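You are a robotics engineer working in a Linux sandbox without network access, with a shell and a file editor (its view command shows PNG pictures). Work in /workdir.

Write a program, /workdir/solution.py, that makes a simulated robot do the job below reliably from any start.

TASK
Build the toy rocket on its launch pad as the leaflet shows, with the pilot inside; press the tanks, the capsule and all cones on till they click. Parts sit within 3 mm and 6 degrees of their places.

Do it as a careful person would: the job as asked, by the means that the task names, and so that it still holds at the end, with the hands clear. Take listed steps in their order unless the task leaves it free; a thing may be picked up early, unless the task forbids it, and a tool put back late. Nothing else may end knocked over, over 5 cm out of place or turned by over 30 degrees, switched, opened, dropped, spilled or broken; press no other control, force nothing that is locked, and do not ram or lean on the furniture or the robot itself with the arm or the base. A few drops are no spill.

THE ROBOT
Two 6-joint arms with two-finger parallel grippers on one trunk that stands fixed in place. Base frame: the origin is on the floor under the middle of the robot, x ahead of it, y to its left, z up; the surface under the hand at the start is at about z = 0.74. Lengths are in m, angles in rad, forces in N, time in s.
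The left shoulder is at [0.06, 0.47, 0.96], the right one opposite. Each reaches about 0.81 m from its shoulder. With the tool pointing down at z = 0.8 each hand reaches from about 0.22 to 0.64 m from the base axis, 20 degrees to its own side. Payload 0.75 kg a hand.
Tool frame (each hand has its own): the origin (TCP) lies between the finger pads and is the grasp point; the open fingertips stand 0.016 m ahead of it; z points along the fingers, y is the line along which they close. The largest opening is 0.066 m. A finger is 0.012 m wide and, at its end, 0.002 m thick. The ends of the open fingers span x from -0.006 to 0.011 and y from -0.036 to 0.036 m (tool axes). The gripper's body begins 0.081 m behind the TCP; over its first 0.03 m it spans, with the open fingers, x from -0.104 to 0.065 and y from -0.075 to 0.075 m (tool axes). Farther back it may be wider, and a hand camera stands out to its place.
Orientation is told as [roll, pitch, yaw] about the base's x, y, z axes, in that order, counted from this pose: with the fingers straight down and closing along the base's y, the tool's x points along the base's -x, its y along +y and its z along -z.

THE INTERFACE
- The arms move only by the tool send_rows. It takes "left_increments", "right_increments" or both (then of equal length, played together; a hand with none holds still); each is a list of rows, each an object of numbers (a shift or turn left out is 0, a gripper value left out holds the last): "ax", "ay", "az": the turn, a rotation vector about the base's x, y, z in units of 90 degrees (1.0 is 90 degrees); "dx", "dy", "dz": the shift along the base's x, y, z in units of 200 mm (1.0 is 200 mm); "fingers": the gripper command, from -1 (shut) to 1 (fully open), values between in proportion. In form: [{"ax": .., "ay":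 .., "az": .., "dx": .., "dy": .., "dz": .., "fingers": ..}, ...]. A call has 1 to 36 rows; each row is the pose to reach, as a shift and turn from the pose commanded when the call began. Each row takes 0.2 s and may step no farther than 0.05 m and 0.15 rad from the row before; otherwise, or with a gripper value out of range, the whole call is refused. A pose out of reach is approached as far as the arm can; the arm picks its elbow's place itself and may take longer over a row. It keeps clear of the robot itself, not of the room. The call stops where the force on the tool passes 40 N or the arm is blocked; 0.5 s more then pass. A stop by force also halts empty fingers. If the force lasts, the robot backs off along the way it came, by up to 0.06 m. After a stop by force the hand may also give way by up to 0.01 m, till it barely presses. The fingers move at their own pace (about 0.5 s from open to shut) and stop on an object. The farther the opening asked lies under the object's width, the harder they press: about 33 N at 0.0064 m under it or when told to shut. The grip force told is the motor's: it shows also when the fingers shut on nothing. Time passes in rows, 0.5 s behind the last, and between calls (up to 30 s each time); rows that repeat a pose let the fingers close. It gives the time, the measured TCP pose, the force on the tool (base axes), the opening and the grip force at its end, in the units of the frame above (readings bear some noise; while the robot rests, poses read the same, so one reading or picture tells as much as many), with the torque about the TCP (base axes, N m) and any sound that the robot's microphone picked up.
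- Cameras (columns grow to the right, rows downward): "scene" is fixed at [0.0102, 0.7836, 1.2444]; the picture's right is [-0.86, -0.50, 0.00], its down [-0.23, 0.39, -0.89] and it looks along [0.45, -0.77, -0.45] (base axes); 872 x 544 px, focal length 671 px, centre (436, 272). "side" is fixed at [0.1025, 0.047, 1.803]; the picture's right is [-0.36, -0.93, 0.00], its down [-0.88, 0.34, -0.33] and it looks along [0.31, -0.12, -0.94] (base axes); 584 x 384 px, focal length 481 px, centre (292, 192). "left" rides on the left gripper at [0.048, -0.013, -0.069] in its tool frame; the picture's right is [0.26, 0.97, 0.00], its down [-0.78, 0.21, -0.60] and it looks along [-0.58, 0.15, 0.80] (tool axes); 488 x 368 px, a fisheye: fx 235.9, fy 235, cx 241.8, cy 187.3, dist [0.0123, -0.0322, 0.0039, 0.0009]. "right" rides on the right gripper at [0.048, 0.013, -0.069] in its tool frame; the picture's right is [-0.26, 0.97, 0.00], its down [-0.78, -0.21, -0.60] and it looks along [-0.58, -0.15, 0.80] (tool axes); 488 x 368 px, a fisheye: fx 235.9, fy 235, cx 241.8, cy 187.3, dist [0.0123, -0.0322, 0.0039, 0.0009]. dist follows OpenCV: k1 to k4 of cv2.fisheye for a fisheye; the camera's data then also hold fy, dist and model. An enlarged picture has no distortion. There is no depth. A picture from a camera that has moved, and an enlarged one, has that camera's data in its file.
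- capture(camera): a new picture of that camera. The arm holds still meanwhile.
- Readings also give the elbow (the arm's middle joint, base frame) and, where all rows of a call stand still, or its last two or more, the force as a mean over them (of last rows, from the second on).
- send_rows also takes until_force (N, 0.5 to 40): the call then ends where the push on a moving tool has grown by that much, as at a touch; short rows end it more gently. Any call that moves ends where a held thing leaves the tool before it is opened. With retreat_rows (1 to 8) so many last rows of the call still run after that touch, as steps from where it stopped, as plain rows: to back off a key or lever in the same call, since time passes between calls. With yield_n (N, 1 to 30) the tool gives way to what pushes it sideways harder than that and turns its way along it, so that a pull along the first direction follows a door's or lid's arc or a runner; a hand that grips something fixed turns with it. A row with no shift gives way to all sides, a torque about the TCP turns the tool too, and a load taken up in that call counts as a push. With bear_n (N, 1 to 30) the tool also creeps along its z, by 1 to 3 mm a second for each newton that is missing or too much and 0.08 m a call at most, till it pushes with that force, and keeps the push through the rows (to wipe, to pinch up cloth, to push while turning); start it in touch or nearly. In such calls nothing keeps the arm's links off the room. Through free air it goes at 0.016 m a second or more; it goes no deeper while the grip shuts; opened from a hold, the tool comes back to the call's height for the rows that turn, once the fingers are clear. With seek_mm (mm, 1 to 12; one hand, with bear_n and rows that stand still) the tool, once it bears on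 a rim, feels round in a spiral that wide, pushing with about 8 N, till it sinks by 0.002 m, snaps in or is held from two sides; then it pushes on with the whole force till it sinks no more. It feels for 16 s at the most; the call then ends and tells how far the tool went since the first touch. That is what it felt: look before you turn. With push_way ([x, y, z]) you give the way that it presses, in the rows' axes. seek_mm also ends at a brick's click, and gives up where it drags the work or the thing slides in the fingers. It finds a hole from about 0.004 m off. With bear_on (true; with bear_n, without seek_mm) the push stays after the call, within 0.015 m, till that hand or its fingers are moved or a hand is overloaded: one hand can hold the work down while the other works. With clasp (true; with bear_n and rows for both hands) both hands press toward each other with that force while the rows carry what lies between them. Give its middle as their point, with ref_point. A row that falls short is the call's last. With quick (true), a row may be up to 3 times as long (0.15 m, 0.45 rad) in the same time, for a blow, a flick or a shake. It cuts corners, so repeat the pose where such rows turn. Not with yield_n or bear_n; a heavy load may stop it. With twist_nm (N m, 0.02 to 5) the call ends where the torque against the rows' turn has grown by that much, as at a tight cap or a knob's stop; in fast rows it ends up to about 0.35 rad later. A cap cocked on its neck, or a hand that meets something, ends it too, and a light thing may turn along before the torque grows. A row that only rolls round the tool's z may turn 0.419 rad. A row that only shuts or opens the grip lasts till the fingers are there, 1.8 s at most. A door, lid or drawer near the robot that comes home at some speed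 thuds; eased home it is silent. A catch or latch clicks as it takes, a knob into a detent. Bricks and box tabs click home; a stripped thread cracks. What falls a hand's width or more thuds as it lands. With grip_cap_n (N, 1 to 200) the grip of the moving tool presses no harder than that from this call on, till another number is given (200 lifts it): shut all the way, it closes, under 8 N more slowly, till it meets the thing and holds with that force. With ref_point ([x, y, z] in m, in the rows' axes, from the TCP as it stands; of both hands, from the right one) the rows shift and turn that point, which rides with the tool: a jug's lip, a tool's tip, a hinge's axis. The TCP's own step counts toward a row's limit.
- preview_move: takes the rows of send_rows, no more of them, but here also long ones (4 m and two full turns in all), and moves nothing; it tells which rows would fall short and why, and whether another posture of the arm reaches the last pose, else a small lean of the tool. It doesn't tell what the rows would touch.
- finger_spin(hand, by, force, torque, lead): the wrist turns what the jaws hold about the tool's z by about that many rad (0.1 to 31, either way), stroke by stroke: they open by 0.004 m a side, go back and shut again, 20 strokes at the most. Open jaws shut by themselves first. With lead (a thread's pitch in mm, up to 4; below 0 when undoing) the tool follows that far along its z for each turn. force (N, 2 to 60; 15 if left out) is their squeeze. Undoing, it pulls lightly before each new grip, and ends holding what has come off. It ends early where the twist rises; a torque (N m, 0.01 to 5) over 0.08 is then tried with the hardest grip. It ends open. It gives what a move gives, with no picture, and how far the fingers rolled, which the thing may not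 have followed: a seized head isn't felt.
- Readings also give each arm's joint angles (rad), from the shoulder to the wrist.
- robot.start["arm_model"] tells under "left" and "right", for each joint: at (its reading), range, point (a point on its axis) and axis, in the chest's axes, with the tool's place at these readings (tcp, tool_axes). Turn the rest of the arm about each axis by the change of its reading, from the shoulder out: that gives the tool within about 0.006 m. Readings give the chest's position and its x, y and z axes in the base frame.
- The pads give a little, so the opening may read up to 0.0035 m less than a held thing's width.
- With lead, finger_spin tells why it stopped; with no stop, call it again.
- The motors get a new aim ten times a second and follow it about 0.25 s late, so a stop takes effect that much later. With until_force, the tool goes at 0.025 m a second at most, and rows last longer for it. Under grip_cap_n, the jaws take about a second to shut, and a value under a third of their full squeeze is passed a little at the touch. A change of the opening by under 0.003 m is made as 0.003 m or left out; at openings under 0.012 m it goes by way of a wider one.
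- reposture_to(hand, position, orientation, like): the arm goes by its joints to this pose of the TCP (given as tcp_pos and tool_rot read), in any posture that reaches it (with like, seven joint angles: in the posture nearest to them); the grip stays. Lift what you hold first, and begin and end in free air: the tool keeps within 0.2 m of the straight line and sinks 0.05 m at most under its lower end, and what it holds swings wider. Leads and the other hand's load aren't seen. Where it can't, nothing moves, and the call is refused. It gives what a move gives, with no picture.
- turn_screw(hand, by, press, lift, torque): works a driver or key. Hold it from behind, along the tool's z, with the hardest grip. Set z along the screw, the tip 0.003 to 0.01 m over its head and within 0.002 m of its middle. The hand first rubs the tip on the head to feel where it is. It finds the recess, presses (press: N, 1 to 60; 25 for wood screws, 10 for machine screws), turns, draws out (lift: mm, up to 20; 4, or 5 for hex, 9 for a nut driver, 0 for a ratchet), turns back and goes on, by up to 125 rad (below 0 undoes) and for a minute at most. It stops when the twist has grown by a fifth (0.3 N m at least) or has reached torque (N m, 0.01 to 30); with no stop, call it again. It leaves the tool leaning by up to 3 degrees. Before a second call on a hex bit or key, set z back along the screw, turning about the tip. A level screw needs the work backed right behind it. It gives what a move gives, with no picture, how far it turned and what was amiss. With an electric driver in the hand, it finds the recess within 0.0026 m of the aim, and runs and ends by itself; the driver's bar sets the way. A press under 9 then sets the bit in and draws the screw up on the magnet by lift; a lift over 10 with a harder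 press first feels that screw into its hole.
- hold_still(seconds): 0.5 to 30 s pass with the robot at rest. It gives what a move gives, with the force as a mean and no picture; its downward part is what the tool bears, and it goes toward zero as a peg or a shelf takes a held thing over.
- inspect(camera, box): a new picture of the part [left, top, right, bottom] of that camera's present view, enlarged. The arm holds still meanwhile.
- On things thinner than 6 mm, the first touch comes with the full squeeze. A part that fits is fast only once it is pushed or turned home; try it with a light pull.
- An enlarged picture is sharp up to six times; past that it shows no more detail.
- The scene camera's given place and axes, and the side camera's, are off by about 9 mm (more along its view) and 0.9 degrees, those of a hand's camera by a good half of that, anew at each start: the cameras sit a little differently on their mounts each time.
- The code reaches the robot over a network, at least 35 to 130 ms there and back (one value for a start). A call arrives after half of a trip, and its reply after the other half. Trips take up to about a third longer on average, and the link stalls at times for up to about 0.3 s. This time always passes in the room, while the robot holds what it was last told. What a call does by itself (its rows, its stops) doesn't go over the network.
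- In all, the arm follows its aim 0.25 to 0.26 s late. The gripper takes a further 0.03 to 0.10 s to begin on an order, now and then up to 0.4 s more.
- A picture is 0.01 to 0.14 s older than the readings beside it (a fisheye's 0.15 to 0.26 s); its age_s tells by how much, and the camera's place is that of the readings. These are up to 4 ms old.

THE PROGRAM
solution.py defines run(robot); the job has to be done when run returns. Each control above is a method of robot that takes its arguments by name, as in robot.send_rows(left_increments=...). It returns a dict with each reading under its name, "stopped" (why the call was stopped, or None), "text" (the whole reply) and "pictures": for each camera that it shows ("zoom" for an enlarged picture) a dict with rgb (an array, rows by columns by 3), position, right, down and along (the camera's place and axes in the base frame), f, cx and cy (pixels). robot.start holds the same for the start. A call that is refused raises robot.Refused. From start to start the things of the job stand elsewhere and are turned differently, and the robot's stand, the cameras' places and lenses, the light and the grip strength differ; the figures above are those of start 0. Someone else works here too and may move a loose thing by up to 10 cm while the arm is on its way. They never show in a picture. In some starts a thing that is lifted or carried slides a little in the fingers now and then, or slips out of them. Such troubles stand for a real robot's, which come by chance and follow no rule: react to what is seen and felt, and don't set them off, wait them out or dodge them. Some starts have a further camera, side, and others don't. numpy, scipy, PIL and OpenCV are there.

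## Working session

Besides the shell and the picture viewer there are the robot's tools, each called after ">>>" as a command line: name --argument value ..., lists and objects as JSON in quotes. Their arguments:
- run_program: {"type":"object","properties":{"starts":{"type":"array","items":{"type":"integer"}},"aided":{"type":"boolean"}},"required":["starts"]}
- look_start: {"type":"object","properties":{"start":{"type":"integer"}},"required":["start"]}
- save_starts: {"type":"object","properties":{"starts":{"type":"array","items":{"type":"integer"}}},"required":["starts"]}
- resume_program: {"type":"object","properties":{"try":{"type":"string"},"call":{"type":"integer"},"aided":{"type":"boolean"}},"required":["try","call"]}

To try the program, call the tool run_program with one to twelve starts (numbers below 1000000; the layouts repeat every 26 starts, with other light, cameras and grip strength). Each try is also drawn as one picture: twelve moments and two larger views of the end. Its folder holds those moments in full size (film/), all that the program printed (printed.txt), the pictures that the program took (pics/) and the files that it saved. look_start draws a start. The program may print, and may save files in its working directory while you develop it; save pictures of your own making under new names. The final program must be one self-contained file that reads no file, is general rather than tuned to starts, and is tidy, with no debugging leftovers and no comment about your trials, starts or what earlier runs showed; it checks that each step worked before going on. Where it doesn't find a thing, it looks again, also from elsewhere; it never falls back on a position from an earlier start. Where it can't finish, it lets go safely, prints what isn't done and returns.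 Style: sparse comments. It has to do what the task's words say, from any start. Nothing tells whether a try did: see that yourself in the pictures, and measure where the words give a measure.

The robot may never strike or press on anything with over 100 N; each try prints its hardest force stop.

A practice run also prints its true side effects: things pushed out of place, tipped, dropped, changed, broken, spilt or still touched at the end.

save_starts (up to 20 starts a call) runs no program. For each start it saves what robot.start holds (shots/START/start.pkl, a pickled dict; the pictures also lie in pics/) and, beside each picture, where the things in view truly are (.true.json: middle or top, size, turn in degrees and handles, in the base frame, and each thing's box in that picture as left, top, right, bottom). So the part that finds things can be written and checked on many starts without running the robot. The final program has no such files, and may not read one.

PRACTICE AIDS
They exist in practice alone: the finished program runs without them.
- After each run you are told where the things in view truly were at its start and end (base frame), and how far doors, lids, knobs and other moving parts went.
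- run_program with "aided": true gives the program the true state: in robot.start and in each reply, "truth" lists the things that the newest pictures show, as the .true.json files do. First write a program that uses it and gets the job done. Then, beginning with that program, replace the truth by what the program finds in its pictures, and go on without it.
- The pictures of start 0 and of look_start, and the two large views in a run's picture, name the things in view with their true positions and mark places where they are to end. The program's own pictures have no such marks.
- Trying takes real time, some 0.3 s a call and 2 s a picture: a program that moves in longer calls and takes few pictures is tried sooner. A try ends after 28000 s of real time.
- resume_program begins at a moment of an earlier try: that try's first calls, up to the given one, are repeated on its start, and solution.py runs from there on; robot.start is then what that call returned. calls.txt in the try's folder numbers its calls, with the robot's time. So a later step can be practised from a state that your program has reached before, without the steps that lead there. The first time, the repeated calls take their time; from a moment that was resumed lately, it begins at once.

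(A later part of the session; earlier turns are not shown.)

```bash
cd /workdir; cat src/h_job.py
```

```text
# ---------------------------------------------------------------- the job

STATION = np.array([0.39, -0.02])
BENCH_HEIGHT, STAND_HEIGHT, TABLE_LENGTH = 0.125, 0.14, 1.02
TABLE_VIEWS = ((-0.10, 0.10, 0.95, 15, -20), (-0.14, 0.32, 0.99, 5, 0), (-0.02, 0.38, 0.98, 15, -65),
               (-0.06, 0.22, 0.98, 10, 45))


class Part:
    def __init__(self, kind, T, side=None):
        self.kind, self.shape, self.T, self.side = kind, kind.shape, T, side
        self.arm = self.by = self.taken = self.hold = self.gripped = self.bound = self.seat = None
        self.snaps, self.misses, self.lost, self.grasps, self.awkward = 0, 0, 0, [], False

    def clicked(self):
        return self.arm.snaps > self.snaps

    def middle(self):
        return apply(self.T, self.shape.middle)

    def doubt(self, shift, tilt):
        return spread(self.T, shift, tilt, 0.01 if self.kind.round else tilt)


class Job:
    def __init__(self, robot):
        self.arms = {side: Arm(robot, side) for side in ("left", "right")}
        self.floor, self.wall = np.full(Survey.SIZE, TABLE), -np.inf
        self.pad, self.origin, self.free = None, None, None
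        self.loose, self.fixtures, self.built = [], [], []

    # ---- the scene

    def rocket(self):
        return Shape(Placed(SHAPES["pad"], np.eye(4)), *(Placed(kind.shape, T) for kind, T in self.built))

    def bodies(self, without=None):
        parts = [(p.shape, p.T) for p in self.loose if p is not without and p.hold is None]
        return parts + ([] if self.pad is None or without is self.pad else [(self.rocket(), self.pad.T)])

    def terrain(self, without=None):
        return Terrain(self.floor, self.wall, self.bodies(without) + self.fixtures)

    def neighbours(self, part):
        return [(s, T) for s, T in self.bodies(part) if norm(T[:2, 3] - part.T[:2, 3]) < 0.13]

    def over(self, arm, goal, part=None):
        """Two poses that lead the hand and what it holds over everything to above the goal."""
        here = arm.tool()
        hang = 0.02
        if part is not None and part.hold is not None:
            hang = max(hang, *(T[2, 3] - corners(part.shape, T @ part.hold)[:, 2].min() for T in (here, goal)))
        z = self.terrain().highest(here[:3, 3], goal[:3, 3], 0.11) + hang + 0.04
        return [shifted(T, max(z - T[2, 3], 0.0) * UP) for T in (here, goal)]

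    def park(self, arm):
        home = pointing([0.3, 0.33 * arm.sign, 1.03], 10 * DEG, 0)
        if norm(gap(home, arm.tool())[:3]) > 0.05:
            arm.move(*self.over(arm, home), home, width=OPEN)
        if arm.adrift:
            arm.reset(arm.joints(home))

    def other(self, arm):
        return self.arms["left" if arm.side == "right" else "right"]

    def use(self, arm):
        """This arm, with the other one out of its way."""
        self.park(self.other(arm))
        return arm

    # ---- finding things

    def tour(self, arm, middle):
        """Pictures of this arm's half of the table, and enlarged ones of the pad where it shows."""
        views, zooms = [], []
        for x, y, z, tilt, yaw in TABLE_VIEWS:
            T = pointing([middle[0] + x, middle[1] + y * arm.sign, z], tilt * DEG, yaw * DEG * arm.sign)
            arm.move(*self.over(arm, T), width=OPEN)
            self.glance(arm, views, zooms)
        return views, zooms

    def glance(self, arm, views, zooms):
        views.append(arm.look())
        guess = spot_pad(views[-1])
        if guess is not None and not self.built:
            zooms.append((arm.look(corners(SHAPES["pad"], guess), 15), guess))
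        return guess

    def explore(self):
        """Looks over the table with both hands and calibrates the arms on the pad."""
        views, zooms = {}, []
        for arm in self.arms.values():
            arm.reset(arm.joints(pointing([0.3, 0.33 * arm.sign, 1.03], 10 * DEG, 0)))
        for arm in self.arms.values():
            views[arm], guess = [], None
            for x, y in ((0.36, 0.14), (0.42, 0.05), (0.3, 0.05)):
                arm.move(pointing([x, y * arm.sign, 1.02], 8 * DEG, -10 * DEG * arm.sign), width=OPEN)
                arm.gain = arm.gain * balance(arm.look())
                guess = self.glance(arm, views[arm], zooms)
                if guess is not None:
                    break
            if guess is None:
                raise Trouble("the launch pad is not in sight")
            more = self.tour(arm, guess[:3, 3])
            views[arm] += more[0]
            zooms += more[1]
            self.park(arm)
            find_fingers(arm, views[arm])
        self.sight_pad(zooms)
        for arm in views:
            views[arm] = [arm.placed(view) for view in views[arm]]
        self.map_floor(Survey(sum(views.values(), [])))
        for arm in views:
            self.search(arm, views[arm], [kind for kind in KINDS.values() if kind.side == arm.side])
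        self.fixtures = [(HOLDER, p.T) for p in self.loose if p.kind.name == "fin"]

    def sight_pad(self, zooms):
        fits = [(view, turned_pad(view.arm.placed(view), guess)) for view, guess in zooms]
        fits = [(view, ways) for view, ways in fits if max(f.score for f in ways) > 0.55 and ways[0].count > 120]
        if len({view.arm for view, _ in fits}) < 2:
            raise Trouble("the launch pad does not show clearly")

        def like(ways, T):
            return max(ways, key=lambda f: abs(f.T[:3, 0] @ T[:3, 0]))

        T = max((f.T for f in max(fits, key=lambda v: v[1][0].score * v[1][0].count)[1]),
                key=lambda T: sum(like(ways, T).score for _, ways in fits))
        sightings = [(view, like(ways, T)) for view, ways in fits]
        for _, found in sightings:
            found.T = found.T @ spun(np.pi * (found.T[:3, 0] @ T[:3, 0] < 0))
        T, misses = calibrate(list(self.arms.values()), T, sightings)
        print("     misses", (misses * 1e3).round(1))  # dbg
        if np.mean(misses < 0.004) < 0.6:
            raise Trouble("the views of the launch pad do not agree")
        self.pad, self.origin = Part(KINDS["pad"], T), T[:3, 3]

    def map_floor(self, survey):
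        """Marks the boards, their pegs, the leaflet and the furniture, and where the table is bare."""
        wood, grey = (survey.tinted(colour, TABLE + 0.005) for colour in (WOOD, WHITE))
        boards = cv2.morphologyEx((wood > 0.5).astype(np.uint8), cv2.MORPH_OPEN, disc(0.006))
        boards = cv2.morphologyEx(boards, cv2.MORPH_CLOSE, disc(0.024)) > 0
        X, Y, _ = np.moveaxis(Survey.grid(0.0), -1, 0)
        x, y = X - self.origin[0], Y - self.origin[1]
        notch = find_notch(grey, (np.abs(x - 0.12) < 0.15) & (np.abs(y - 0.43) < 0.12))
        bench = BENCH_HEIGHT * ((X > notch[0] - 0.006) & (Y > notch[1] - 0.003))
        leaflet = np.clip(2 * (x - 0.115), 0, 0.26) * (np.abs(y) < 0.25)
        pegs = boards * (0.006 + 0.006 * (grey > 0.75))
        self.floor = TABLE + np.maximum.reduce([pegs, leaflet, bench, STAND_HEIGHT * (X < 0.17)])
        self.wall = notch[1] - TABLE_LENGTH
        self.free = (self.floor <= TABLE) & ((grey > 0.4) | (np.hypot(x, y) < 0.1))

    def wanted(self, kind):
        """How many parts of this kind are not on the rocket yet."""
        return len(dict(STEPS)[kind.name]) - sum(k is kind for k, _ in self.built)

    def candidates(self, survey, kind, count, region, again):
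        """Scored poses for so many parts of a kind; on a second look also for parts that have fallen over."""
        def scored(T):
            doubt = Part(kind, T).doubt(0.005, 0.12)
            fits = [fit(view, kind.shape, T, doubt, (), (5, 4, 3)) for view in survey.views]
            return sum(f.score * f.count for f in fits) / (sum(f.count for f in fits) + 10), T

        hits = [scored(T) for T in survey.find(kind.shape, kind.colour, kind.stances, region, count + 3)]
        if again:
            seeds = [T for _, T in hits[:count]] + survey.find(kind.shape, kind.colour, kind.fallen, region, count + 1)
            fallen = [scored(tumbled(survey.sights, kind.shape, T).T) for T in seeds]
            print("     fallen", [(round(s, 2), apply(T, kind.shape.middle).round(3), round(lean(T) / DEG)) for s, T in hits + fallen])  # dbg
            hits += [(score - 0.04, T) for score, T in fallen]
        return hits

    def search(self, arm, views, kinds, again=False):
        """Finds the parts of these kinds that are not known, and shares the likely spots out among them."""
        self.loose = [p for p in self.loose if not p.lost]
        for view in views if again else ():
            view.colours[covered(view, self.bodies())] = 0
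        survey, grid = Survey(views), Survey.grid(0.0)
        x, y, _ = np.moveaxis(grid - self.origin, -1, 0)
        region = (np.abs(x + 0.04) < 0.25) & (np.abs(y * arm.sign - 0.29) < 0.27 + 0.06 * again)
        region &= (self.floor < TABLE + 0.1) & ((x < 0.11) | (np.abs(y) > 0.12))
        for part, radius in [(self.pad, 0.075)] + [(p, 0.02) for p in self.loose]:
            region &= np.linalg.norm((grid - part.middle())[..., :2], axis=-1) > radius
        kinds = [k for k in kinds for _ in range(self.wanted(k) - sum(p.kind is k for p in self.loose))]
        hits = [(score, Part(kind, T, arm.side)) for kind in dict.fromkeys(kinds)
                for score, T in self.candidates(survey, kind, kinds.count(kind), region, again)]
        spots = []
        for score, part in sorted(hits, key=lambda h: -h[0]):
            spot = next((s for at, s in spots if norm((at - part.middle())[:2]) < 0.025), None)
            if spot is None:
                spots.append((part.middle(), spot := {}))
            spot.setdefault(part.kind, (score, part))
        table = np.reshape([spot.get(kind, [0])[0] for kind in kinds for _, spot in spots], (len(kinds), len(spots)))
        for i, j in zip(*linear_sum_assignment(-table ** 2)):
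            if table[i, j] > 0.45:
                part = spots[j][1][kinds[i]][1]
                fits = [Fit(part.shape, part.T, survey.sights, part.T, part.doubt(0.005, tilt), (5, 4, 3))
                        for tilt in (0.005, 0.12)]
                part.T = max(fits, key=lambda f: f.score - 0.03 * (lean(f.T) > 2 * DEG)).T
                self.loose.append(part)

    def known(self, kind):
        """The parts of this kind, after another look over the table if one has got lost or none is known."""
        first = self.arms[kind.side]
        for arm in (first, self.other(first), None):
            parts = [p for p in self.loose if p.kind is kind]
            if parts and not any(p.lost for p in parts):
                return parts
            if arm is not None:
                kinds = [k for k in KINDS.values() if k is kind or k.side == arm.side]
                self.search(arm, self.tour(self.use(arm), self.origin)[0], kinds, True)
        raise Trouble(f"no {kind.name} is in sight")

    def sight(self, arm, part, reach):
        """Looks closely at a part that rests within reach of its known place."""
        shape = self.rocket() if part is self.pad else part.shape
        around = corners(shape, part.T)
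        view = arm.look(np.vstack([around + d for d in np.r_[np.eye(3), -np.eye(3)] * reach]))
        others = self.neighbours(part) + [self.other(arm).hand()]
        still = spread(part.T, reach / 2, 0.01, 0.01 if part.kind.round else 5 * reach)
        found = locate(view, shape, part.T, reach, still, others)
        if found.score < 0.7:
            turns = ([0.3 * level(a) for a in np.arange(6) * np.pi / 3] if part.kind.round
                     else [a * UP for a in (-0.35, -0.17, 0.17, 0.35)])
            guesses = [part.T] + [turned(part.T, turn, shape.middle) for turn in turns if reach > 0.005]
            other = max((locate(view, shape, T, reach, part.doubt(reach, 0.15), others, 1) for T in guesses),
                        key=lambda f: f.score)
            found = other if other.score > found.score + 0.04 else found
        sunk = part.T[2, 3] - found.T[2, 3]
        if abs(sunk) > 0.006:
            other = locate(view, shape, shifted(found.T, sunk * UP), 0.003, still, others, 1)
            found = max(found, other, key=lambda f: f.score - 5 * abs(part.T[2, 3] - f.T[2, 3]))
        print(f"     sight {part.kind.name} {found.score:.2f} {(gap(found.T, part.T)*U6).round(1)}")  # dbg
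        if found.score < 0.55 and reach > 0.01 and part.hold is None and part is not self.pad:
            fallen = tumbled([(view, view.C, [view.hand])], shape, found.T, (28, 14))
            if fallen.score > max(0.6, found.score + 0.15):
                part.T, part.lost = fallen.T, 0
                raise Trouble(f"the {part.kind.name} lies otherwise than it seemed")
        if found.score < (0.45 if reach > 0.01 else 0.33):
            part.lost += 1
            raise Trouble(f"the {part.kind.name} is not where it was")
        part.T, part.lost = found.T, 0

    # ---- taking

    def straddle(self, arm, part, by, grasp):
        """Brings the open fingers round a part. Where they may catch, they line up over it and then sink gently."""
        def miss(short):
            tip = apply(inv(shifted(by.reach(part.T, grasp), short)) @ arm.tool(), FINGERTIP)
            print('     miss', ((tip - FINGERTIP) * 1e3).round(1), np.any(short))  # dbg
            return np.abs(tip - FINGERTIP).max()

        def stop(short):
            for _ in range(4):
                arm.settle(shifted(by.reach(part.T, grasp), short))
                self.sight(arm, part, 0.004)
                if miss(short) < 0.0018:
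                    break

        snug = by.width > OPEN - 0.02 and by.top > by.grip[2] + 0.01
        if snug or lean(part.T) > 25 * DEG or part.grasps[1:] and part is not self.pad:
            closing = (part.T @ grasp)[:3, 1]
            rest = 0.03 * unit(UP - closing[2] * closing)
            stop(rest)
            arm.sink(-rest)
            self.sight(arm, part, 0.004)
            if miss(0) > 0.007:
                raise Trouble(f"the fingers do not get round the {by.name}")
            if snug or miss(0) < 0.0018:
                return
        stop(0)

    def take(self, arm, part, by, plan):
        """Grips a part by a hold. plan() gives the grasp for the part's present pose."""
        grasp = plan()
        for attempt in range(4):
            above = shifted(part.T @ grasp, (by.over + 0.025) * UP)
            far = norm(gap(above, arm.tool()) * [1, 1, 0, 0.05, 0.05, 0.05]) > 0.02
            arm.settle(above, self.over(arm, above) if far else (), width=by.opening)
            self.sight(arm, part, 0.008 if attempt else 0.025)
            grasp = grasp if attempt else plan()
            miss = gap(shifted(part.T @ grasp, (by.over + 0.025) * UP), arm.tool())
            if norm(miss[:3]) < 0.005 and norm(miss[3:]) < 5 * DEG:
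                break
        part.grasps.append(grasp)
        self.straddle(arm, part, by, grasp)
        taken = arm.tool()
        arm.grip(0.0)
        print(f"     width {arm.width*1e3:.1f} of {by.width*1e3:.0f}")  # dbg
        if abs(arm.width + 0.0015 - by.width) > min(0.005, by.width / 2):
< truncated lines 291-403 >
...          if first:
                held = self.slide(view, part, held, behind, unsure)
            part.T = held.T
            before = [(part.shape, part.T)]
            base = fit(view, rocket, pad.T, pad.doubt(0.003, 0.015), before, (24, 12, 6, 3) if first else (6, 3))
            hidden = base.count < 25 and (inv(pad.T @ place) @ part.T)[2, 3] > part.kind.entry + 0.025
            if first and not hidden and (unsure or base.score < 0.5):
                moved = locate(view, rocket, pad.T, 0.018, pad.doubt(0.012, 0.02), before)
                base = moved if moved.score > base.score - 0.02 * unsure else base
            pad.T = pad.T if hidden else base.T
        print(f"       {held.score:.2f} {base.score:.2f} {(gap(inv(pad.T @ place) @ part.T, np.eye(4))*U6).round(1)} {arm.force}")  # dbg
        pad.lost = base.score < 0.35 and not hidden
        part.lost = (part.lost + 1) * (held.score < 0.35)
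        if part.lost or pad.lost:
            raise Trouble(f"the {part.kind.name} and the rocket do not show as they should")
        part.hold = inv(arm.tool()) @ part.T
        return inv(pad.T @ place) @ part.T

    def line_up(self, arm, part, place, first):
        """Brings the held part just over its seat; after repeated misses it aims a little to one side or another."""
        kind = part.kind
        aside = 0.008 * unit(place[:3, 3] * [1, 1, 0]) * (kind.name == "booster")
        stages = [raised(shifted(place, aside), kind.entry + 0.016)]
        over_top = self.rocket().corners[:, 2].max() - stages[0][2, 3]
        if first and over_top > 0:
            stages.insert(0, raised(stages[0], over_top + 0.02))
        for k, stage in enumerate(stages):
            goal = self.pad.T @ stage @ inv(part.hold)
            arm.settle(goal, self.over(arm, goal, part) if first and not k else ())
            self.compare(arm, part, place, True)
        place = place @ pose(None, 0.0009 * level(2.4 * part.misses) * (part.misses > 1))
        for attempt in range(8):
            arm.settle(self.pad.T @ raised(place, kind.entry + 0.005) @ inv(part.hold))
            miss = self.compare(arm, part, place)
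            if norm(miss[:2, 3]) < 0.0006 + 0.00015 * attempt and norm(rvec(miss[:3, :3])) < (1 + 0.3 * attempt) * DEG:
                break
        return miss[2, 3]

    def lower(self, arm, part, place, height, goal):
        """Lowers the held part to under the goal height, working it past whatever it catches on."""
        down = -self.pad.T[:3, 2]
        for attempt in range(3):
            if attempt:
                print("     wiggle")  # dbg
                arm.wiggle(apply(part.T, part.kind.grip), down)
            else:
                arm.sink((height - max(goal - 0.004, -0.001)) * down)
            height = self.compare(arm, part, place, attempt > 0)[2, 3]
            if height < goal or part.clicked():
                break
        return height

    def press(self, arm, part):
        """Pushes the held part down ever harder till it clicks."""
        touch, point, down = arm.q + arm.lag, part.T[:3, 3], -self.pad.T[:3, 2]
        for force in (10, 16, 22, 27, 31):
            if part.clicked():
                break
            arm.push(touch, point, force * down)
            print(f"     push {force} {arm.force}")  # dbg
        arm.play([(arm.aim + arm.q) / 2, arm.q, arm.q])

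    def put_on(self, arm, part, place):
        kind = part.kind
        part.bound = place = place @ spun(best_seat(arm, kind, self.pad.T @ place, part.hold, self.terrain())[1])
        for attempt in range(3):
            height = self.line_up(arm, part, place, not attempt)
            print("     enter")  # dbg
            height = self.lower(arm, part, place, height, kind.entry - 0.003)
            if height < kind.entry - 0.003:
                print("     down")  # dbg
                height = self.lower(arm, part, place, height, kind.drop)
            if height < max(kind.drop + 0.002, kind.entry - (0.006 if attempt else 0.02)):
                break
            arm.rise(max(kind.entry + 0.012 - height, 0.01))
            part.misses += 1
        else:
            raise Trouble(f"the {kind.name} does not go in")
        part.seat = place
        if kind.click:
            self.press(arm, part)
        if kind.click and not part.clicked():
            arm.wiggle(part.T[:3, 3], -self.pad.T[:3, 2])
            self.press(arm, part)
        self.let_go(arm, part)

    def check(self, arm, part):
        """Looks, if need be from several sides, how far above its seat a part that was let go has come to rest."""
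        rocket, pad, place = self.rocket(), self.pad, part.seat
        for side in (0, 0.6, -0.6):
            way = heading(pad.T[:3, 3] - arm.chain.shoulder) + side
            top = apply(pad.T @ place, part.kind.top * UP)
            spot = pointing(top - 0.045 * level(way), 30 * DEG, way)
            spot[2, 3] = z = max(top[2], self.terrain().highest(top, spot[:3, 3] - 0.05 * level(way), 0.06)) + 0.04
            arm.move(shifted(arm.tool(), max(z + 0.02 - arm.tool()[2, 3], 0) * UP), spot)
            view = arm.look(self.around(part, place), 15)
            base = locate(view, rocket, pad.T, 0.008, pad.doubt(0.008, 0.02), [(part.shape, pad.T @ place)])
            if base.score < 0.35:
                continue
            pad.T, T = base.T, base.T @ place
            sliding = spread(T, 0.0003, 0.012, 0.008 if part.kind.round else 0.05)
            sliding[:3, :3] -= 0.999 * np.outer(T[:3, 2], T[:3, 2]) * sliding[0, 0]
            found = max((fit(view, part.shape, raised(T, z), sliding, [(rocket, base.T)], (10, 5, 3))
                         for z in np.arange(0, part.kind.entry + 0.001, 0.004)), key=lambda f: f.score)
            print(f"     check {(gap(inv(T)@found.T,np.eye(4))*U6).round(1)} {base.score:.2f} {found.score:.2f}")  # dbg
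            if found.score > 0.35:
                part.T = found.T
                return (inv(T) @ found.T)[2, 3]
        if base.score < 0.35:
            pad.lost = True
            raise Trouble("the rocket is not where it was")
        part.seat, part.lost = None, True
        raise Trouble(f"the {part.kind.name} is not on the rocket")

    def facing(self, arm, T):
        """The angle by which the x axis of a pose on the pad points past this arm's shoulder."""
        return abs(wrap(heading(arm.chain.shoulder - self.pad.T[:3, 3]) - heading(T[:3, 0])))

    def handiest(self, arm, seats):
        return min(seats, key=lambda seat: self.facing(arm, self.pad.T @ seat))

    def present(self, arm, kind, seats, best, leeway):
        """Turns the pad, if need be, till one of these seats, or better two, face the arm within its reach."""
        grasps = [kind.grasp(30 * DEG, way) for way in kind.ways]
        poses = [p.T for p in self.loose if p.kind is kind]
        firsts = [min((strain(arm, T @ G, self.wall) for T in poses), default=0) for G in grasps]

        def putting(place):
            costs = [strain(arm, raised(place @ spun(yaw), kind.entry) @ G, self.wall) + first - min(firsts)
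                     for G, first in zip(grasps, firsts) for yaw in kind.yaws]
            askew = abs(self.facing(arm, place) - best) / leeway
            return min(costs) + 2 * askew ** 2 + 100 * (askew > 1)

        def cost(turn):
            first, *rest = sorted(putting(self.pad.T @ spun(turn) @ seat) for seat in seats)
            return first + sum(min(second, 6) for second in rest[:1]) + 6 * (turn != 0) + 0.05 * abs(turn)

        turns = [0.0] + [sign * a * DEG for a in range(12, 181, 6) for sign in (-1, 1)]
        print(f"     present {cost(0.0):.1f} {min(map(cost, turns)):.1f} {min(turns, key=cost)/DEG:.0f}")  # dbg
        self.move_pad(self.pad.T @ spun(min(turns, key=cost)), 2 * np.pi)

    def spare_hold(self, part):
        """The hold for a fallen part that is better taken for the other hand than in the usual way, else None."""
        if lean(part.T) < 25 * DEG:
            return None
        arm, kind, terrain = self.arms[part.side], part.kind, self.terrain(part)
        usual = min(taking(arm, kind, part.T, G, terrain, part.grasps) for _, row in kind.grasps() for G in row)
        cost, by, _ = best_spare(arm, kind, SPARE_HOLDS.get(kind.name, [kind]), part.T, terrain, part.grasps)
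        print(f"     spare {cost:.1f} {by.width} usual {usual:.1f} {part.T[:3].round(3).tolist()}")  # dbg
        return by if cost + 5 < usual else None

    def pick(self, kind, seats):
        """Takes up the handiest part of this kind, with the pad turned to suit the arm that is to put it on."""
        def plan(part):
            arm = self.arms[part.side]
            place = self.pad.T @ self.handiest(arm, seats)
            return best_grasp(arm, kind, part.T, place, self.terrain(part), part.grasps)

        def spare_plan():
            return best_spare(arm, kind, [spare], part.T, self.terrain(part), part.grasps)[2]

        def bother(part):
            on_pad = norm(gap(part.T, self.pad.T)[:2]) < 0.06
            return 0 if on_pad else plan(part)[0] + 30 * lean(part.T)

        part = min(self.known(kind), key=bother)
        arm, spare = self.arms[part.side], self.spare_hold(part)
        if kind.name == "fin":
            self.present(self.other(arm) if spare else arm, kind, seats, 0.0, 60 * DEG)
        if kind.name == "fuel":
            self.present(self.arms["right"], KINDS["yoke"], dict(STEPS)["yoke"], 90 * DEG, 40 * DEG)
        self.take(self.use(arm), part, spare or kind, spare_plan if spare else lambda: plan(part)[1])
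        part.awkward = spare is not None
        arm.rise(0.035)
        return part

    def fetch(self, kind, seats):
        """Takes a part of this kind, unless one is in the hand, and puts it on the handiest free seat."""
        seats = [T for T in seats if not any(k is kind and norm((T - S)[:3, 3]) < MM for k, S in self.built)]
        part = self.held() or self.pick(kind, seats)
        if part.awkward:
            self.hand_over(part, self.handiest(self.other(part.arm), seats))
        self.put_on(self.use(part.arm), part, self.handiest(part.arm, seats))
        return part

    def add(self, kind, seats):
        part = next((p for p in self.loose if p.seat is not None), None) or self.fetch(kind, seats)
        height, place = self.check(part.arm, part), part.seat
        part.seat = None
        if not (part.clicked() if kind.click else height < 0.004):
            raise Trouble(f"the {kind.name} is not home")
        self.loose.remove(part)
        self.built.append((kind, place))

    # ---- trouble

    def held(self):
        return next((p for p in self.loose if p.hold is not None), None)

    def find_pad(self, arm):
        """Looks for the pad from above, wherever it has got to."""
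        rocket, pad = self.rocket(), self.pad
        for x, y in ((-0.12, 0.06), (-0.06, 0.14), (-0.14, -0.02)):
            spot = pointing([pad.T[0, 3] + x, pad.T[1, 3] + y * arm.sign, 1.0], 15 * DEG, -35 * DEG * arm.sign)
            arm.move(*self.over(arm, spot, self.held()))
            guess = spot_pad(arm.look())
            if guess is None:
                continue
            guess = upright(guess[:3, 3], heading(pad.T[:3, 0]))
            view = arm.look(corners(rocket, guess), 25)
            guesses = [guess @ spun(a * DEG) for a in range(-90, 90, 15)]
            found = max((locate(view, rocket, T, 0.02, spread(T, 0.02, 0.03, 0.15), (), 1) for T in guesses),
                        key=lambda f: f.score)
            print(f"     pad found {found.score:.2f} {(gap(found.T, pad.T)*U6).round()}")  # dbg
            if found.score > 0.45:
                pad.T, pad.lost = found.T, False
                return
        raise Trouble("the launch pad is not in sight")

    def recover(self):
        """Gets the hands clear and finds out what they still hold."""
        part = self.held()
        if self.pad is not None and self.pad.hold is not None:
            self.pad.T, self.pad.lost = self.pad.arm.tool() @ self.pad.hold, True
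            self.pad.arm.grip(min(OPEN, self.pad.by.width + 0.014))
            self.pad.hold = None
        if part is not None and (part.seat is not None or part.kind.click and part.clicked()):
            part.seat = part.bound
            self.let_go(part.arm, part)
        elif part is not None:
            part.arm.grip(0.0)
            if part.arm.width < 0.001:
                part.hold, part.lost = None, True
                part.arm.grip(part.by.opening)
        for arm in self.arms.values():
            if arm.tool()[2, 3] < 1.0:
                arm.move(self.over(arm, arm.tool(), self.held())[0])
            if arm.adrift:
                arm.reset(arm.aim)
        if self.pad is not None and self.pad.lost:
            self.find_pad(min(self.arms.values(), key=lambda a: norm(gap(a.tool(), self.pad.T)[:2])))
        if self.held() is not None and part.lost > 1:
            self.set_down(part)

    def persist(self, step, *arguments):
        """Does a step, and does it again after trouble or after a fit or plan that has no solution."""
        for attempt in range(6):
            try:
                if attempt:
                    self.recover()
                return step(*arguments)
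            except (Trouble, ValueError, IndexError) as trouble:
                print(f"Trouble: {trouble}.")
                last = trouble
        raise Trouble(last)

    def set_down(self, part):
        """Puts a held part on a bare spot of the table, the way it was taken."""
        arm = self.use(part.arm)
        room = cv2.erode((self.free & (self.terrain().height <= TABLE + 0.001)).astype(np.uint8), disc(0.045)) > 0
        spots = Survey.grid(TABLE)[room]
        spot = spots[np.linalg.norm(spots[:, :2] - [0.38, 0.2 * arm.sign], axis=1).argmin()]
        part.T = shifted(resting(part.shape, (part.taken @ part.hold)[:3, :3]), spot + 0.002 * UP)
        goal = part.T @ inv(part.hold)
        arm.settle(goal, self.over(arm, goal, part))
        self.let_go(arm, part)

    def leave(self):
        """Lets go of what is still held and takes both hands away."""
        if self.held() is not None:
            self.set_down(self.held())
        for arm in self.arms.values():
            self.park(arm)


def run(robot):
    job, undone = Job(robot), []
    try:
        job.persist(job.explore)
        job.persist(job.move_pad, job.station(), np.pi)
        for name, seats in STEPS:
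            for _ in seats:
                job.persist(job.add, KINDS[name], seats)
    except Trouble as trouble:
        missing = [name for name, _ in STEPS if job.wanted(KINDS[name])]
        undone.append(f"{trouble}; still to go on: {', '.join(missing)}")
    try:
        job.persist(job.leave)
    except Trouble as trouble:
        undone.append(f"the hands may not be clear, as {trouble}")
    print("Not done: " + "; ".join(undone) + "." if undone else "The rocket is built.")
```

```bash
cd /workdir; cat src/g_plan.py; cat src/e_arm.py
```

```text
# ---------------------------------------------------------------- planning

ALL_ROUND = np.arange(24) * 15 * DEG
HOLDER = Shape(slab([(-2, 0), (-2, 20), (9, 20), (9, 0)], 7, GREY),
               slab([(23, 0), (23, 12), (43, 12), (43, 0)], 8, GREY))


class Kind:
    """How a kind of part is found, held and put on. Lengths are given in mm."""

    def __init__(self, name, side, colour, grip, width, entry=0, click=False, drop=3, turns=0, ways=ALL_ROUND,
                 stances=1, falls=(90, 180), across=(0, 1, 0), play=22):
        self.name, self.side, self.colour, self.shape = name, side, colour, SHAPES[name]
        self.grip, self.width, self.entry, self.drop = np.array(grip) * MM, width * MM, entry * MM, drop * MM
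        self.frame = pose(swing((0, 1, 0), across), self.grip)
        self.opening = min(OPEN, self.width + play * MM)
        self.top = self.shape.corners[:, 2].max()
        self.over = max(self.top - self.grip[2], 0.012)
        self.click, self.round, self.ways = click, not turns, ways
        self.yaws = np.arange(turns) * 2 * np.pi / turns if turns else ALL_ROUND
        self.stances = [spun(k * 2 * np.pi / max(turns, 1) / stances) for k in range(stances)]
        self.fallen = [resting(self.shape, about_z(a) @ rot([b * DEG, 0, 0])) for a in ALL_ROUND[::2] for b in falls]

    def grasp(self, tilt, way):
        """The tool's pose in the part's frame."""
        return self.frame @ pointing((0, 0, 0), tilt, way) @ pose(None, -FINGERTIP)

    def reach(self, T, G):
        """The tool's pose for the grasp G of a part at T, with the fingertips kept off what it lies on."""
        floor = min(corners(self.shape, T)[:, 2].min(), TABLE + 0.008)
        depth = floor - apply(T @ G, hand_points(self.opening))[:, 2].min()
        return shifted(T @ G, np.clip(depth, 0, 0.005) * UP)

    def grasps(self):
        """The grasps by which the part can be put on, in rows of equal tilt."""
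        tilts = np.arange(-28, 36 if self.name == "fin" else 50, 7) * DEG
        return [(tilt, [self.grasp(tilt, way) for way in self.ways]) for tilt in tilts]


def fan(middles, half):
    return np.array([m + d for m in middles for d in range(-half, half + 1, 15)]) * DEG


KINDS = {kind.name: kind for kind in (
    Kind("pad", None, YELLOW, (0, 0, 47), 16, 0, turns=2, ways=fan((0, 90, 180, 270), 0)),
    Kind("bell", "left", BLACK, (0, 0, 17), 34, 41),
    Kind("tail", "left", WHITE, (0, 0, 24), 52, 21, turns=4, ways=fan((0, 90, 180, 270), 15), stances=3),
    Kind("fin", "right", RED, (17, 0, 43), 4, 40, drop=27, turns=1, ways=fan((180,), 0), stances=12, falls=(90, -90)),
    Kind("fuel", "left", ORANGE, (0, 0, 22), 52, 10, True),
    Kind("booster", "right", WHITE, (0, 0, 114), 12, 14),
    Kind("yoke", "right", BLACK, (0, 0, 4), 52, 16, turns=2, ways=fan((0, 180), 30), stances=12, falls=(0,)),
    Kind("cone", "right", RED, (0, 0, 11), 26, 9, True),
    Kind("oxygen", "left", WHITE, (0, 0, 17), 52, 10, True),
    Kind("adapter", "left", BLACK, (0, 0, 10.5), 52, 10, True),
    Kind("capsule", "left", BLUE, (0, 0, 13), 38, 10, True),
    Kind("pilot", "left", GREEN, (0, 0, 28), 15, 20, drop=5),
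    Kind("nose", "left", RED, (0, 0, 10.5), 38, 19, True))}
ROUND_POST = Kind("pad", None, YELLOW, (0, 0, 30), 22, 0, turns=2)
TAIL_ON_PAD = Kind("pad", None, YELLOW, (0, 0, 68), 52, 0, turns=2, ways=fan((0, 90, 180, 270), 15))
TAIL_ON_PAD.over = 0.022
SPARE_HOLDS = {
    "fin": [Kind("fin", None, RED, (34, 0, 17), 4, ways=(0, np.pi)),
            Kind("fin", None, RED, (1.5, 0, 42), 40, ways=(0, np.pi), across=(0, 0, 1), play=14),
            *(Kind("fin", None, RED, (x, 0, z), 23, ways=(0, np.pi), across=(0.755, 0, 0.656), play=14)
              for x, z in ((24.5, 27.8), (31.6, 19.6)))],
    "booster": [Kind("booster", None, WHITE, (0, 0, 55), 26)],
    "pilot": [Kind("pilot", None, GREEN, (0, 0, 7), 15)]}
KINDS["yoke"].stances = [raised(T, 0.015) for T in KINDS["yoke"].stances]


def seat(z, x=0.0, yaw=0.0):
    return spun(yaw * DEG) @ pose(None, (x * MM, 0, z * MM))


# The leaflet's steps, each with its seats in the pad's frame.
STEPS = [("bell", [seat(16)]), ("tail", [seat(36)]), ("fin", [seat(18, 17, a) for a in (45, 135, 225, 315)]),
         ("fuel", [seat(80)]), ("booster", [seat(16, 41), seat(16, -41)]), ("yoke", [seat(120)]),
         ("cone", [seat(126, 41), seat(126, -41)]), ("oxygen", [seat(126)]), ("adapter", [seat(158)]),
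         ("capsule", [seat(178)]), ("pilot", [seat(192)]), ("nose", [seat(204)])]


def disc(radius):
    n = int(round(radius / Survey.STEP))
    return (np.hypot(*np.mgrid[-n:n + 1, -n:n + 1]) <= n + 0.3).astype(np.uint8)


@functools.cache
def hand_points(width):
    """Points on the outside of the fingers, the camera and the gripper's body, in the tool's frame."""
    tips = [(x, side * (width / MM / 2 + y), z) for z in (16, 8, -2, -14, -28, -42, -56) for side in (-1, 1)
            for x in np.linspace(-2 - 0.34 * (16 - z), 9 + 0.2 * (16 - z), 3)
            for y in (1, min(2 + 0.43 * (16 - z), 25))]
    body = [(x, y, -81) for x in np.linspace(-104, 65, 13) for y in np.linspace(-75, 75, 11)]
    back = [(x, y, z) for x, y, _ in body if x in (-104, 65) or abs(y) == 75 for z in (-111, -150)]
    camera = [(x, y, -64) for x in (35, 48, 61) for y in (-26, -13, 0, 13, 26)]
    return np.array(tips + body + back + camera) * MM


class Terrain:
    """A height map of the table with these (shape, pose) bodies on it."""

    MARGINS = ((0, 0, 12), (3, 0, 5), (6, 1, 2), (12, 3, 0.7), (21, 6, 0.3))

    def __init__(self, floor, wall, bodies):
        self.height, self.wall = floor.astype(np.float32), wall
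        for shape, T in bodies:
            i, j = Survey.index(corners(shape, T))
            box = np.s_[i.min():i.max() + 1, j.min():j.max() + 1]
            eye = T[:3, 3] + 5 * UP
            P = Survey.point(*np.mgrid[box], T[2, 3])
            rays = unit(P.reshape(-1, 3) - eye)
            z = eye[2] + rays[:, 2] * cast([(shape, shifted(T, -eye))], rays)[0]
            self.height[box] = np.maximum(self.height[box], z.reshape(P.shape[:2]))
        self.grown = [(cv2.dilate(self.height, disc(r * MM)) + up * MM, weight) for r, up, weight in self.MARGINS]

    def crowding(self, P):
        """The cost of having these points so near to things."""
        at = Survey.index(P)
        cost = sum(weight * norm(np.clip((height[at] - P[:, 2]) / 0.005, 0, 1)) for height, weight in self.grown)
        return cost + (max(self.wall + 0.04 - P[:, 1].min(), 0) / 0.005) ** 2

    def highest(self, a, b, radius):
        """The highest point within radius of the line from a to b."""
        band = np.zeros(Survey.SIZE, np.uint8)
        ends = [tuple(int(k) for k in Survey.index(p)[::-1]) for p in (a, b)]
        cv2.line(band, *ends, 1, int(2 * radius / Survey.STEP))
        return float(self.height[band > 0].max())


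def strain(arm, T, wall):
    """The cost of a tool pose near full stretch, the shoulder or a joint's end, or with the elbow near the wall."""
    chain, q = arm.chain, arm.joints(T)
    spare = np.minimum(q - chain.limits[:, 0], chain.limits[:, 1] - q).min()
    span = norm(T[:3, 3] - chain.hand * T[:3, 2] - chain.shoulder)
    elbow = chain.shoulder + chain.upper * np.sin(q[1] + chain.crook) * level(q[0] + arm.flaws[0])
    excess = [(span - 0.54) / 0.015, (0.235 - span) / 0.01, (35 * DEG - q[4]) / (7 * DEG), (0.35 - spare) / 0.06,
              (0.082 - np.hypot(max(0.25 - elbow[0], 0), elbow[1] - wall)) / 0.0025]
    return norm(np.maximum(excess, 0)) ** 2 + 0.25 * (q[3] ** 2 + q[5] ** 2)


def effort(arm, T, rise, terrain, points):
    """The cost of working at the tool pose T and from rise above it."""
    return max(strain(arm, S, terrain.wall) for S in (T, shifted(T, rise * UP))) + terrain.crowding(apply(T, points))


def best_seat(arm, kind, place, hold, terrain):
    """The cost and the best turn of a part about its seat, when it lies at hold in the tool's frame."""
    points = hand_points(min(kind.opening, kind.width + 0.012))
    return min((effort(arm, place @ spun(yaw) @ inv(hold), kind.entry + 0.02, terrain, points), yaw)
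               for yaw in kind.yaws)


def fit_grasps(arm, kind, place, terrain):
    """Each usual grasp with the cost of putting the part on its place by it."""
    for tilt, row in kind.grasps():
        putting = None
        for G in row:
            if putting is None or not kind.round:
                putting = best_seat(arm, kind, place, inv(G), terrain)[0]
            yield 1.5 * putting + min(((tilt - 20 * DEG) / (15 * DEG)) ** 2, 4), G


def repeats(G, failed):
    """The cost of a grasp for being like those that failed, in its place or also in its direction."""
    near = [other for other in failed if norm(apply(G, FINGERTIP) - apply(other, FINGERTIP)) < 0.005]
    return sum(2 + 2 * (norm(gap(G, other)[3:]) < 0.2) for other in near)


def taking(arm, by, T, G, terrain, failed):
    """The cost of taking the part at T by this hold and grasp."""
    return effort(arm, by.reach(T, G), 0.05, terrain, hand_points(by.opening)) + repeats(G, failed)


def cheapest(options, count=1):
    return sorted(options, key=lambda option: option[0])[:count]


def best_grasp(arm, kind, T, place, terrain, failed):
    """The cost and the best grasp for taking the part at T to its place."""
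    return cheapest((cost + taking(arm, kind, T, G, terrain, failed), G)
                    for cost, G in fit_grasps(arm, kind, place, terrain))[0]


def clashes(by, S, kind, grasps):
    """For each of a part's usual grasps, the cost of its nearness to a hand that has the part by the grasp S."""
    giver, points = cKDTree(apply(S, hand_points(by.width))), hand_points(kind.opening)
    room = 0.008 + 0.2 * (FINGERTIP[2] - points[:, 2])
    return [10 * norm(np.clip(1 - giver.query(apply(G, points))[0] / room, 0, 1)) for G in grasps]


def best_spare(arm, kind, holds, T, terrain, failed):
    """The cost, hold and grasp for taking a fallen part such that the other hand can take it over."""
    usual = [kind.grasp(28 * DEG, way) for way in kind.ways]
    options = [(taking(arm, by, T, S, terrain, failed), by, S) for by in holds for way in by.ways
               for S in (by.grasp(tilt, way) for tilt in ALL_ROUND) if (T @ S)[2, 2] < -0.6]
    return cheapest((cost + min(clashes(by, S, kind, usual)), by, S) for cost, by, S in cheapest(options, 40))[0]


def best_meeting(giver, taker, part, place, terrain):
    """The taker's grasp and the part's pose for passing it from hand to hand."""
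    S, points = inv(part.hold), hand_points(OPEN)
    costs, grasps = zip(*fit_grasps(taker, part.kind, place, terrain))
    costs = np.add(costs, clashes(part.by, S, part.kind, grasps)) + [3 * repeats(G, part.grasps) for G in grasps]
    grasps = cheapest(zip(costs, grasps), 8)
    tools = [pointing([x, y * taker.sign, z], tilt * DEG, yaw) for x, y in ((0.33, 0.05), (0.4, 0.1), (0.33, 0.15))
             for z in (0.92, 1.0, 1.08) for tilt in (-15, 5, 25, 45) for yaw in ALL_ROUND]
    tools = cheapest(((effort(taker, T, 0.08, terrain, points) + 10 * T[2, 3], T) for T in tools), 250)
    return cheapest((first + second + effort(giver, T @ inv(G) @ S, -0.03, terrain, points), G, T @ inv(G))
                    for first, G in grasps for second, T in tools)[0][1:]


# ---------------------------------------------------------------- the arms

TABLE = 0.74
OPEN = 0.066
FLAW_SIZE = np.r_[[0.04] * 6, [0.006] * 3, [0.007] * 3, [0.01] * 7]
STIFFNESS = np.array([250, 255, 250, 35, 100, 8])
SAG = np.array([0, -0.022, -0.011, 0, 0, 0])
FRICTION = np.array([0.005, 0.014, 0.009, 0.002, 0.002, 0.006])
FINGERTIP = np.array([0.003, 0.0, 0.012])
USUAL_FLAWS = np.r_[np.zeros(12), 0.0, 0.02, 0.01, -0.015, -0.008, 0.0, 0.005]


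class Trouble(Exception):
    """A step did not go as planned and may be tried again."""


def about_z(a):
    c, s = np.cos(a), np.sin(a)
    return np.array([[c, -s, 0], [s, c, 0], [0, 0, 1]])


def about_y(a):
    c, s = np.cos(a), np.sin(a)
    return np.array([[c, 0, s], [0, 1, 0], [-s, 0, c]])


def pointing(p, tilt, yaw):
    """The tool at p, its fingers swung out from straight down by tilt, toward yaw."""
    return pose(about_z(yaw) @ about_y(np.pi - tilt), p)


class Chain:
    """The nominal kinematics of an arm: shoulder, elbow and a spherical wrist."""

    def __init__(self, start, side):
        model = start["arm_model"][side]
        point = np.array(model["point"])
        self.shoulder = point[1] + np.round(start["chest position"], 2)
        upper = point[3] - point[1]
        self.upper, self.fore, self.hand = norm(upper), norm(point[5] - point[3]), norm(model["tcp"] - point[5])
        self.crook = np.arctan2(upper @ np.cross(model["axis"][1], UP), upper[2]) - model["at"][1]
        self.limits = np.delete(model["range"], 2, 0)
        self.stretch = 0.98 * (self.upper + self.fore)

    def forward(self, q):
        base = about_z(q[0])
        fore = base @ about_y(q[1] + q[2])
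        R = fore @ about_z(q[3]) @ about_y(q[4]) @ about_z(q[5])
        elbow = self.shoulder + self.upper * (base @ about_y(q[1] + self.crook))[:, 2]
        return pose(R, elbow + self.fore * fore[:, 2] + self.hand * R[:, 2])

    def inverse(self, T):
        """The joints for pose T; a wrist out of reach is drawn in toward the shoulder."""
        w = T[:3, 3] - self.hand * T[:3, 2] - self.shoulder
        out = min(np.hypot(w[0], w[1]), np.sqrt(max(self.stretch ** 2 - w[2] ** 2, 0.01)))
        d, pitch = np.hypot(out, w[2]), np.arctan2(out, w[2])
        a, b = (np.arccos(np.clip((u * u + d * d - v * v) / (2 * u * d), -1, 1))
                for u, v in ((self.upper, self.fore), (self.fore, self.upper)))
        M = (about_z(heading(w)) @ about_y(pitch + b)).T @ T[:3, :3]
        return np.array([heading(w), pitch - a - self.crook, a + b + self.crook, np.arctan2(M[1, 2], M[0, 2]),
                         np.arccos(np.clip(M[2, 2], -1, 1)), np.arctan2(M[2, 1], -M[2, 0])])

    def axes(self, q):
        """The joints' axes and a point on each."""
        base = about_z(q[0])
        fore = base @ about_y(q[1] + q[2])
        roll = fore @ about_z(q[3])
        elbow = self.shoulder + self.upper * (base @ about_y(q[1] + self.crook))[:, 2]
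        wrist = elbow + self.fore * fore[:, 2]
        return (np.array([UP, base[:, 1], base[:, 1], fore[:, 2], roll[:, 1], (roll @ about_y(q[4]))[:, 2]]),
                np.array([self.shoulder, self.shoulder, elbow, wrist, wrist, wrist]))

    def bent(self, q, flaws):
        """How far the true joints lie from their readings: offsets and sag under gravity."""
        axes = self.axes(q)[0]
        x, y, _ = axes[5]
        hand = axes @ [-y, x, 0]
        upper, fore, k = np.sin(q[1] + self.crook), np.sin(q[1] + q[2]), flaws[12:]
        return flaws[:6] + [0, k[0] * upper + k[1] * fore + k[2] * hand[1], k[3] * fore + k[4] * hand[2],
                            k[5] * hand[3], k[6] * hand[4], 0]


class Arm:
    """One arm with its camera. Poses are true ones, as far as the calibration (flaws, tip) knows."""

    def __init__(self, robot, side):
        self.robot, self.side, self.sign = robot, side, 1 if side == "left" else -1
        self.chain = Chain(robot.start, side)
        self.flaws, self.tip, self.gain = USUAL_FLAWS.copy(), np.zeros(3), 1.0
        self.snaps, self.adrift = 0, True
        self.read(robot.start)
        self.aim, self.lag = self.q, np.array([-0.0055, -0.007, -0.004, -0.003, -0.002, -0.006])
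        self.settled, self.last_lag = np.zeros(6), self.lag
        self.lens = View(robot.start["pictures"][side])
        self.mount = inv(self.chain.forward(self.q)) @ self.lens.told
        self.seen_tip = apply(inv(self.mount), FINGERTIP)

    def read(self, reply):
        R = Rotation.from_euler("xyz", reply[self.side + "_tool_rot"]).as_matrix() @ about_y(np.pi)
        self.q = self.chain.inverse(pose(R, reply[self.side + "_tcp_pos"]))
        self.width = reply[self.side + "_width"]
        self.force = np.array(reply[self.side + "_ft_force"])

    def call(self, control, **arguments):
        """Sends one call and listens for parts that snap home or pop off again."""
        try:
            reply = getattr(self.robot, control)(**arguments)
        except self.robot.Refused as refusal:
            raise Trouble(f"{control} was refused: {refusal}")
        heard = " ".join(line for line in reply["text"].splitlines() if line.startswith("heard"))
        self.snaps += heard.count("snap") - heard.count("pop")
        return reply

    def tool(self, q=None):
        q = self.q if q is None else q
        return self.chain.forward(q + self.chain.bent(q, self.flaws)) @ pose(None, self.tip)

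    def hand(self):
        return fingers(self.width), self.tool()

    def camera(self, q, flaws=None):
        flaws = self.flaws if flaws is None else flaws
        return self.chain.forward(q + self.chain.bent(q, flaws)) @ nudged(self.mount, flaws[6:12])

    def tip_offset(self, flaws):
        return apply(nudged(self.mount, flaws[6:12]), self.seen_tip) - FINGERTIP

    def joints(self, T):
        true = self.chain.inverse(T @ pose(None, -self.tip))
        return true - self.chain.bent(true - self.chain.bent(true, self.flaws), self.flaws)

    def play(self, qs, width=None):
        """Commands these joint readings one after the other, in as many rows as it takes."""
        steps = [self.aim]
        for q in np.clip(qs, *(self.chain.limits + [0.04, -0.04]).T):
            last = steps[-1]
            d = gap(self.chain.forward(q), self.chain.forward(last))
            n = int(max(norm(d[:3]) / 0.04, norm(d[3:]) / 0.13, np.abs(q - last).max() / 0.2)) + 1
            steps += [last + (q - last) * (i + 1) / n for i in range(n)]
        for first in range(1, len(steps), 36):
            origin, part = self.chain.forward(self.aim), steps[first:first + 36]
            moves = [gap(self.chain.forward(q), origin) / np.repeat([0.2, np.pi / 2], 3) for q in part]
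            rows = [dict(zip(("dx", "dy", "dz", "ax", "ay", "az"), map(float, m))) for m in moves]
            if width is not None:
                rows[0]["fingers"] = float(np.clip(2 * width / OPEN - 1, -1, 1))
            reply = self.call("send_rows", **{self.side + "_increments": rows})
            self.read(reply)
            self.aim = part[-1]
            self.adrift |= "out of reach" in reply["text"]
            behind = gap(self.chain.forward(self.aim), self.chain.forward(self.q))
            if reply["stopped"] or norm(behind[:3]) > 0.09 or norm(behind[3:]) > 0.4:
                self.aim, self.adrift = self.q, True
                raise Trouble(f"the {self.side} arm {reply['stopped'] or 'does not get there'}")

    def reset(self, q):
        """Goes to q by an absolute command, so that the commanded pose is known again."""
        T = self.chain.forward(q)
        angles = Rotation.from_matrix(T[:3, :3] @ about_y(np.pi)).as_euler("xyz")
        self.read(self.call("reposture_to", hand=self.side, position=T[:3, 3].tolist(), orientation=angles.tolist()))
        self.aim, self.adrift = q, False

    def route(self, poses):
        """Joints along straight lines through these poses; the wrist turns as its joints would."""
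        qs = [self.aim]
        for T in poses:
            a, b = qs[-1], self.joints(T)
            p = self.tool(a)[:3, 3]
            d = gap(self.tool(b), self.tool(a))
            n = int(max(norm(d[:3]) / 0.033, norm(d[3:]) / 0.11, np.abs(b - a).max() / 0.11)) + 1
            for s in np.arange(1, n) / n:
                between = a + s * (b - a)
                q = self.joints(pose(self.tool(between)[:3, :3], p + s * d[:3]))
                qs.append(q if np.abs(q - between).max() < 0.6 else between)
            qs += [b, b]
        return qs[1:]

    def move(self, *poses, width=None):
        self.play(self.route(poses), width)

    def grip(self, width):
        self.play([self.aim], width)

    def run_up(self, q):
        """A posture above q from which every joint comes down to q against its friction."""
        high = q + [0.014, -0.042, -0.03, 0, 0, 0]
        wrist = self.chain.axes(high)[1][5]
        R = self.chain.forward(q)[:3, :3]
        d = self.chain.inverse(pose(R, wrist + self.chain.hand * R[:, 2]))[3:] - q[3:]
        down = self.chain.inverse(shifted(self.chain.forward(q), -0.01 * UP))[3:] - q[3:]
        way = np.where(np.abs(down) > 0.002, -np.sign(down), np.where(d < 0, -1, 1))
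        return np.r_[high[:3], q[3:] + way * np.maximum(way * d, 0.018)]

    def settle(self, T, via=(), width=None):
        """Comes down to T in the way that repeats best, allowing for the lag seen before."""
        q = self.joints(T)
        up = self.run_up(q) - q
        way = np.r_[1, 1, 1, np.sign(up[3:])]
        again = np.abs(q - self.settled).max() < 0.08
        lag = self.last_lag if again else self.lag
        aim = q + lag * way
        lead = self.route([*via, self.tool(aim + up)])
        self.play(lead + [aim + s * up for s in (0.65, 0.35, 0.12, 0, 0)], width)
        seen = (aim - self.q) * way
        self.lag = self.lag + 0.2 * np.clip(seen - self.lag, -0.006, 0.006)
        self.settled, self.last_lag = q, lag + 0.8 * np.clip(seen - lag, -0.008, 0.008)

    def creep(self, shift, rows=3):
        """Goes on from the commanded pose by a short straight way."""
        T = self.tool(self.aim)
        self.play([self.joints(shifted(T, shift * min(k / rows, 1))) for k in range(1, rows + 2)])

    def rise(self, height):
        """Lifts the hand straight up, after taking up the joints' friction."""
        line = [self.joints(shifted(self.tool(), z * UP)) for z in np.linspace(0, height, int(height / 0.012) + 2)]
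        slack = SAG + FRICTION * np.clip((line[-1] - line[0]) / 0.006, -1, 1)
        self.play([q + slack for q in line + line[-1:]])

    def sink(self, shift):
        """Creeps on in short steps and ends early where something holds the hand back."""
        start, steps = self.tool()[:3, 3], int(norm(shift) / 0.007) + 1
        for k in range(1, steps + 1):
            self.creep(shift / steps, 2)
            if (start + shift * k / steps - self.tool()[:3, 3]) @ unit(shift) > 0.004:
                break

    def push(self, q, point, *forces):
        """From the command q, which brings a held part into touch, bears on it at a point with these forces."""
        axes, pivots = self.chain.axes(q)
        aims = [q + np.cross(axes, point - pivots) @ force / STIFFNESS for force in forces]
        self.play([(self.aim + aims[0]) / 2, *aims, aims[-1]])

    def wiggle(self, point, down):
        """Bears lightly on a held part that has caught, and leans it to all sides in turn."""
        touch = self.q + self.lag * [0, 1, 1, 0, 0, 0]
        sides = [5 * np.sin(np.pi * k / 26) ** 0.5 * level(k * np.pi / 6) for k in range(1, 26)]
        self.push(touch, point, *(5 * down + side for side in sides), 5 * down)

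    def look(self, points=None, margin=10):
        """A picture, enlarged on these points if any are given. It carries the camera's pose."""
        picture = None
        if points is not None:
            uv = self.lens.project(apply(inv(self.camera(self.q)), points))
            low, high = np.maximum(uv.min(0) - margin, 0), np.minimum(uv.max(0) + margin, self.lens.size)
            if (high - low).min() > 16 and (high - low).max() < 400:
                box = [int(v) for v in (*low, *high)]
                picture = self.call("inspect", camera=self.side, box=box)["pictures"]["zoom"]
        view = View(picture or self.call("capture", camera=self.side)["pictures"][self.side], self.gain)
        view.q = self.chain.inverse(view.told @ inv(self.mount))
        view.arm, view.width = self, self.width
        return self.placed(view)

    def placed(self, view):
        view.pose = self.camera(view.q)
        view.C = inv(view.pose)
        view.hand = (fingers(view.width), self.tool(view.q))
        return view


def calibrate(arms, T, sightings):
    """Fits the arms' flaws and the pad's place to (view, fit) sightings of it; gives that place and their misses."""
    n, seen = len(USUAL_FLAWS) * len(arms), []
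    for view, found in sightings:
        R = np.kron(np.eye(2), view.C[:3, :3])
        doubt = 4 * np.linalg.inv(R @ found.info @ R.T) + np.diag(np.repeat([0.4 * MM, 0.2 * DEG], 3) ** 2)
        seen.append((view.arm, view.q, view.C @ found.T, np.linalg.cholesky(np.linalg.inv(doubt)).T))

    def unpack(x):
        return dict(zip(arms, x[:n].reshape(len(arms), -1))), upright(x[n:n + 3], x[n + 3])

    def misfit(x):
        flaws, place = unpack(x)
        errors = [[(place[2, 3] - TABLE) / (2 * MM)]]
        for arm in arms:
            errors += [(flaws[arm] - USUAL_FLAWS) / FLAW_SIZE, arm.tip_offset(flaws[arm]) / (1.2 * MM)]
        for arm, q, S, weight in seen:
            e = weight @ gap(inv(arm.camera(q, flaws[arm])) @ place, S)
            errors.append(e / (1 + e @ e / 40) ** 0.35)
        return np.concatenate(errors)

    x = np.concatenate([arm.flaws for arm in arms] + [[*T[:2, 3], TABLE, heading(T[:3, 0])]])
    flaws, place = unpack(least_squares(misfit, x, x_scale=0.01, max_nfev=15, ftol=1e-3).x)
    for arm in arms:
        arm.flaws, arm.tip = flaws[arm], arm.tip_offset(flaws[arm])
    return place, np.array([norm(gap(arm.camera(q) @ S, place)[:3]) for arm, q, S, _ in seen])
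```

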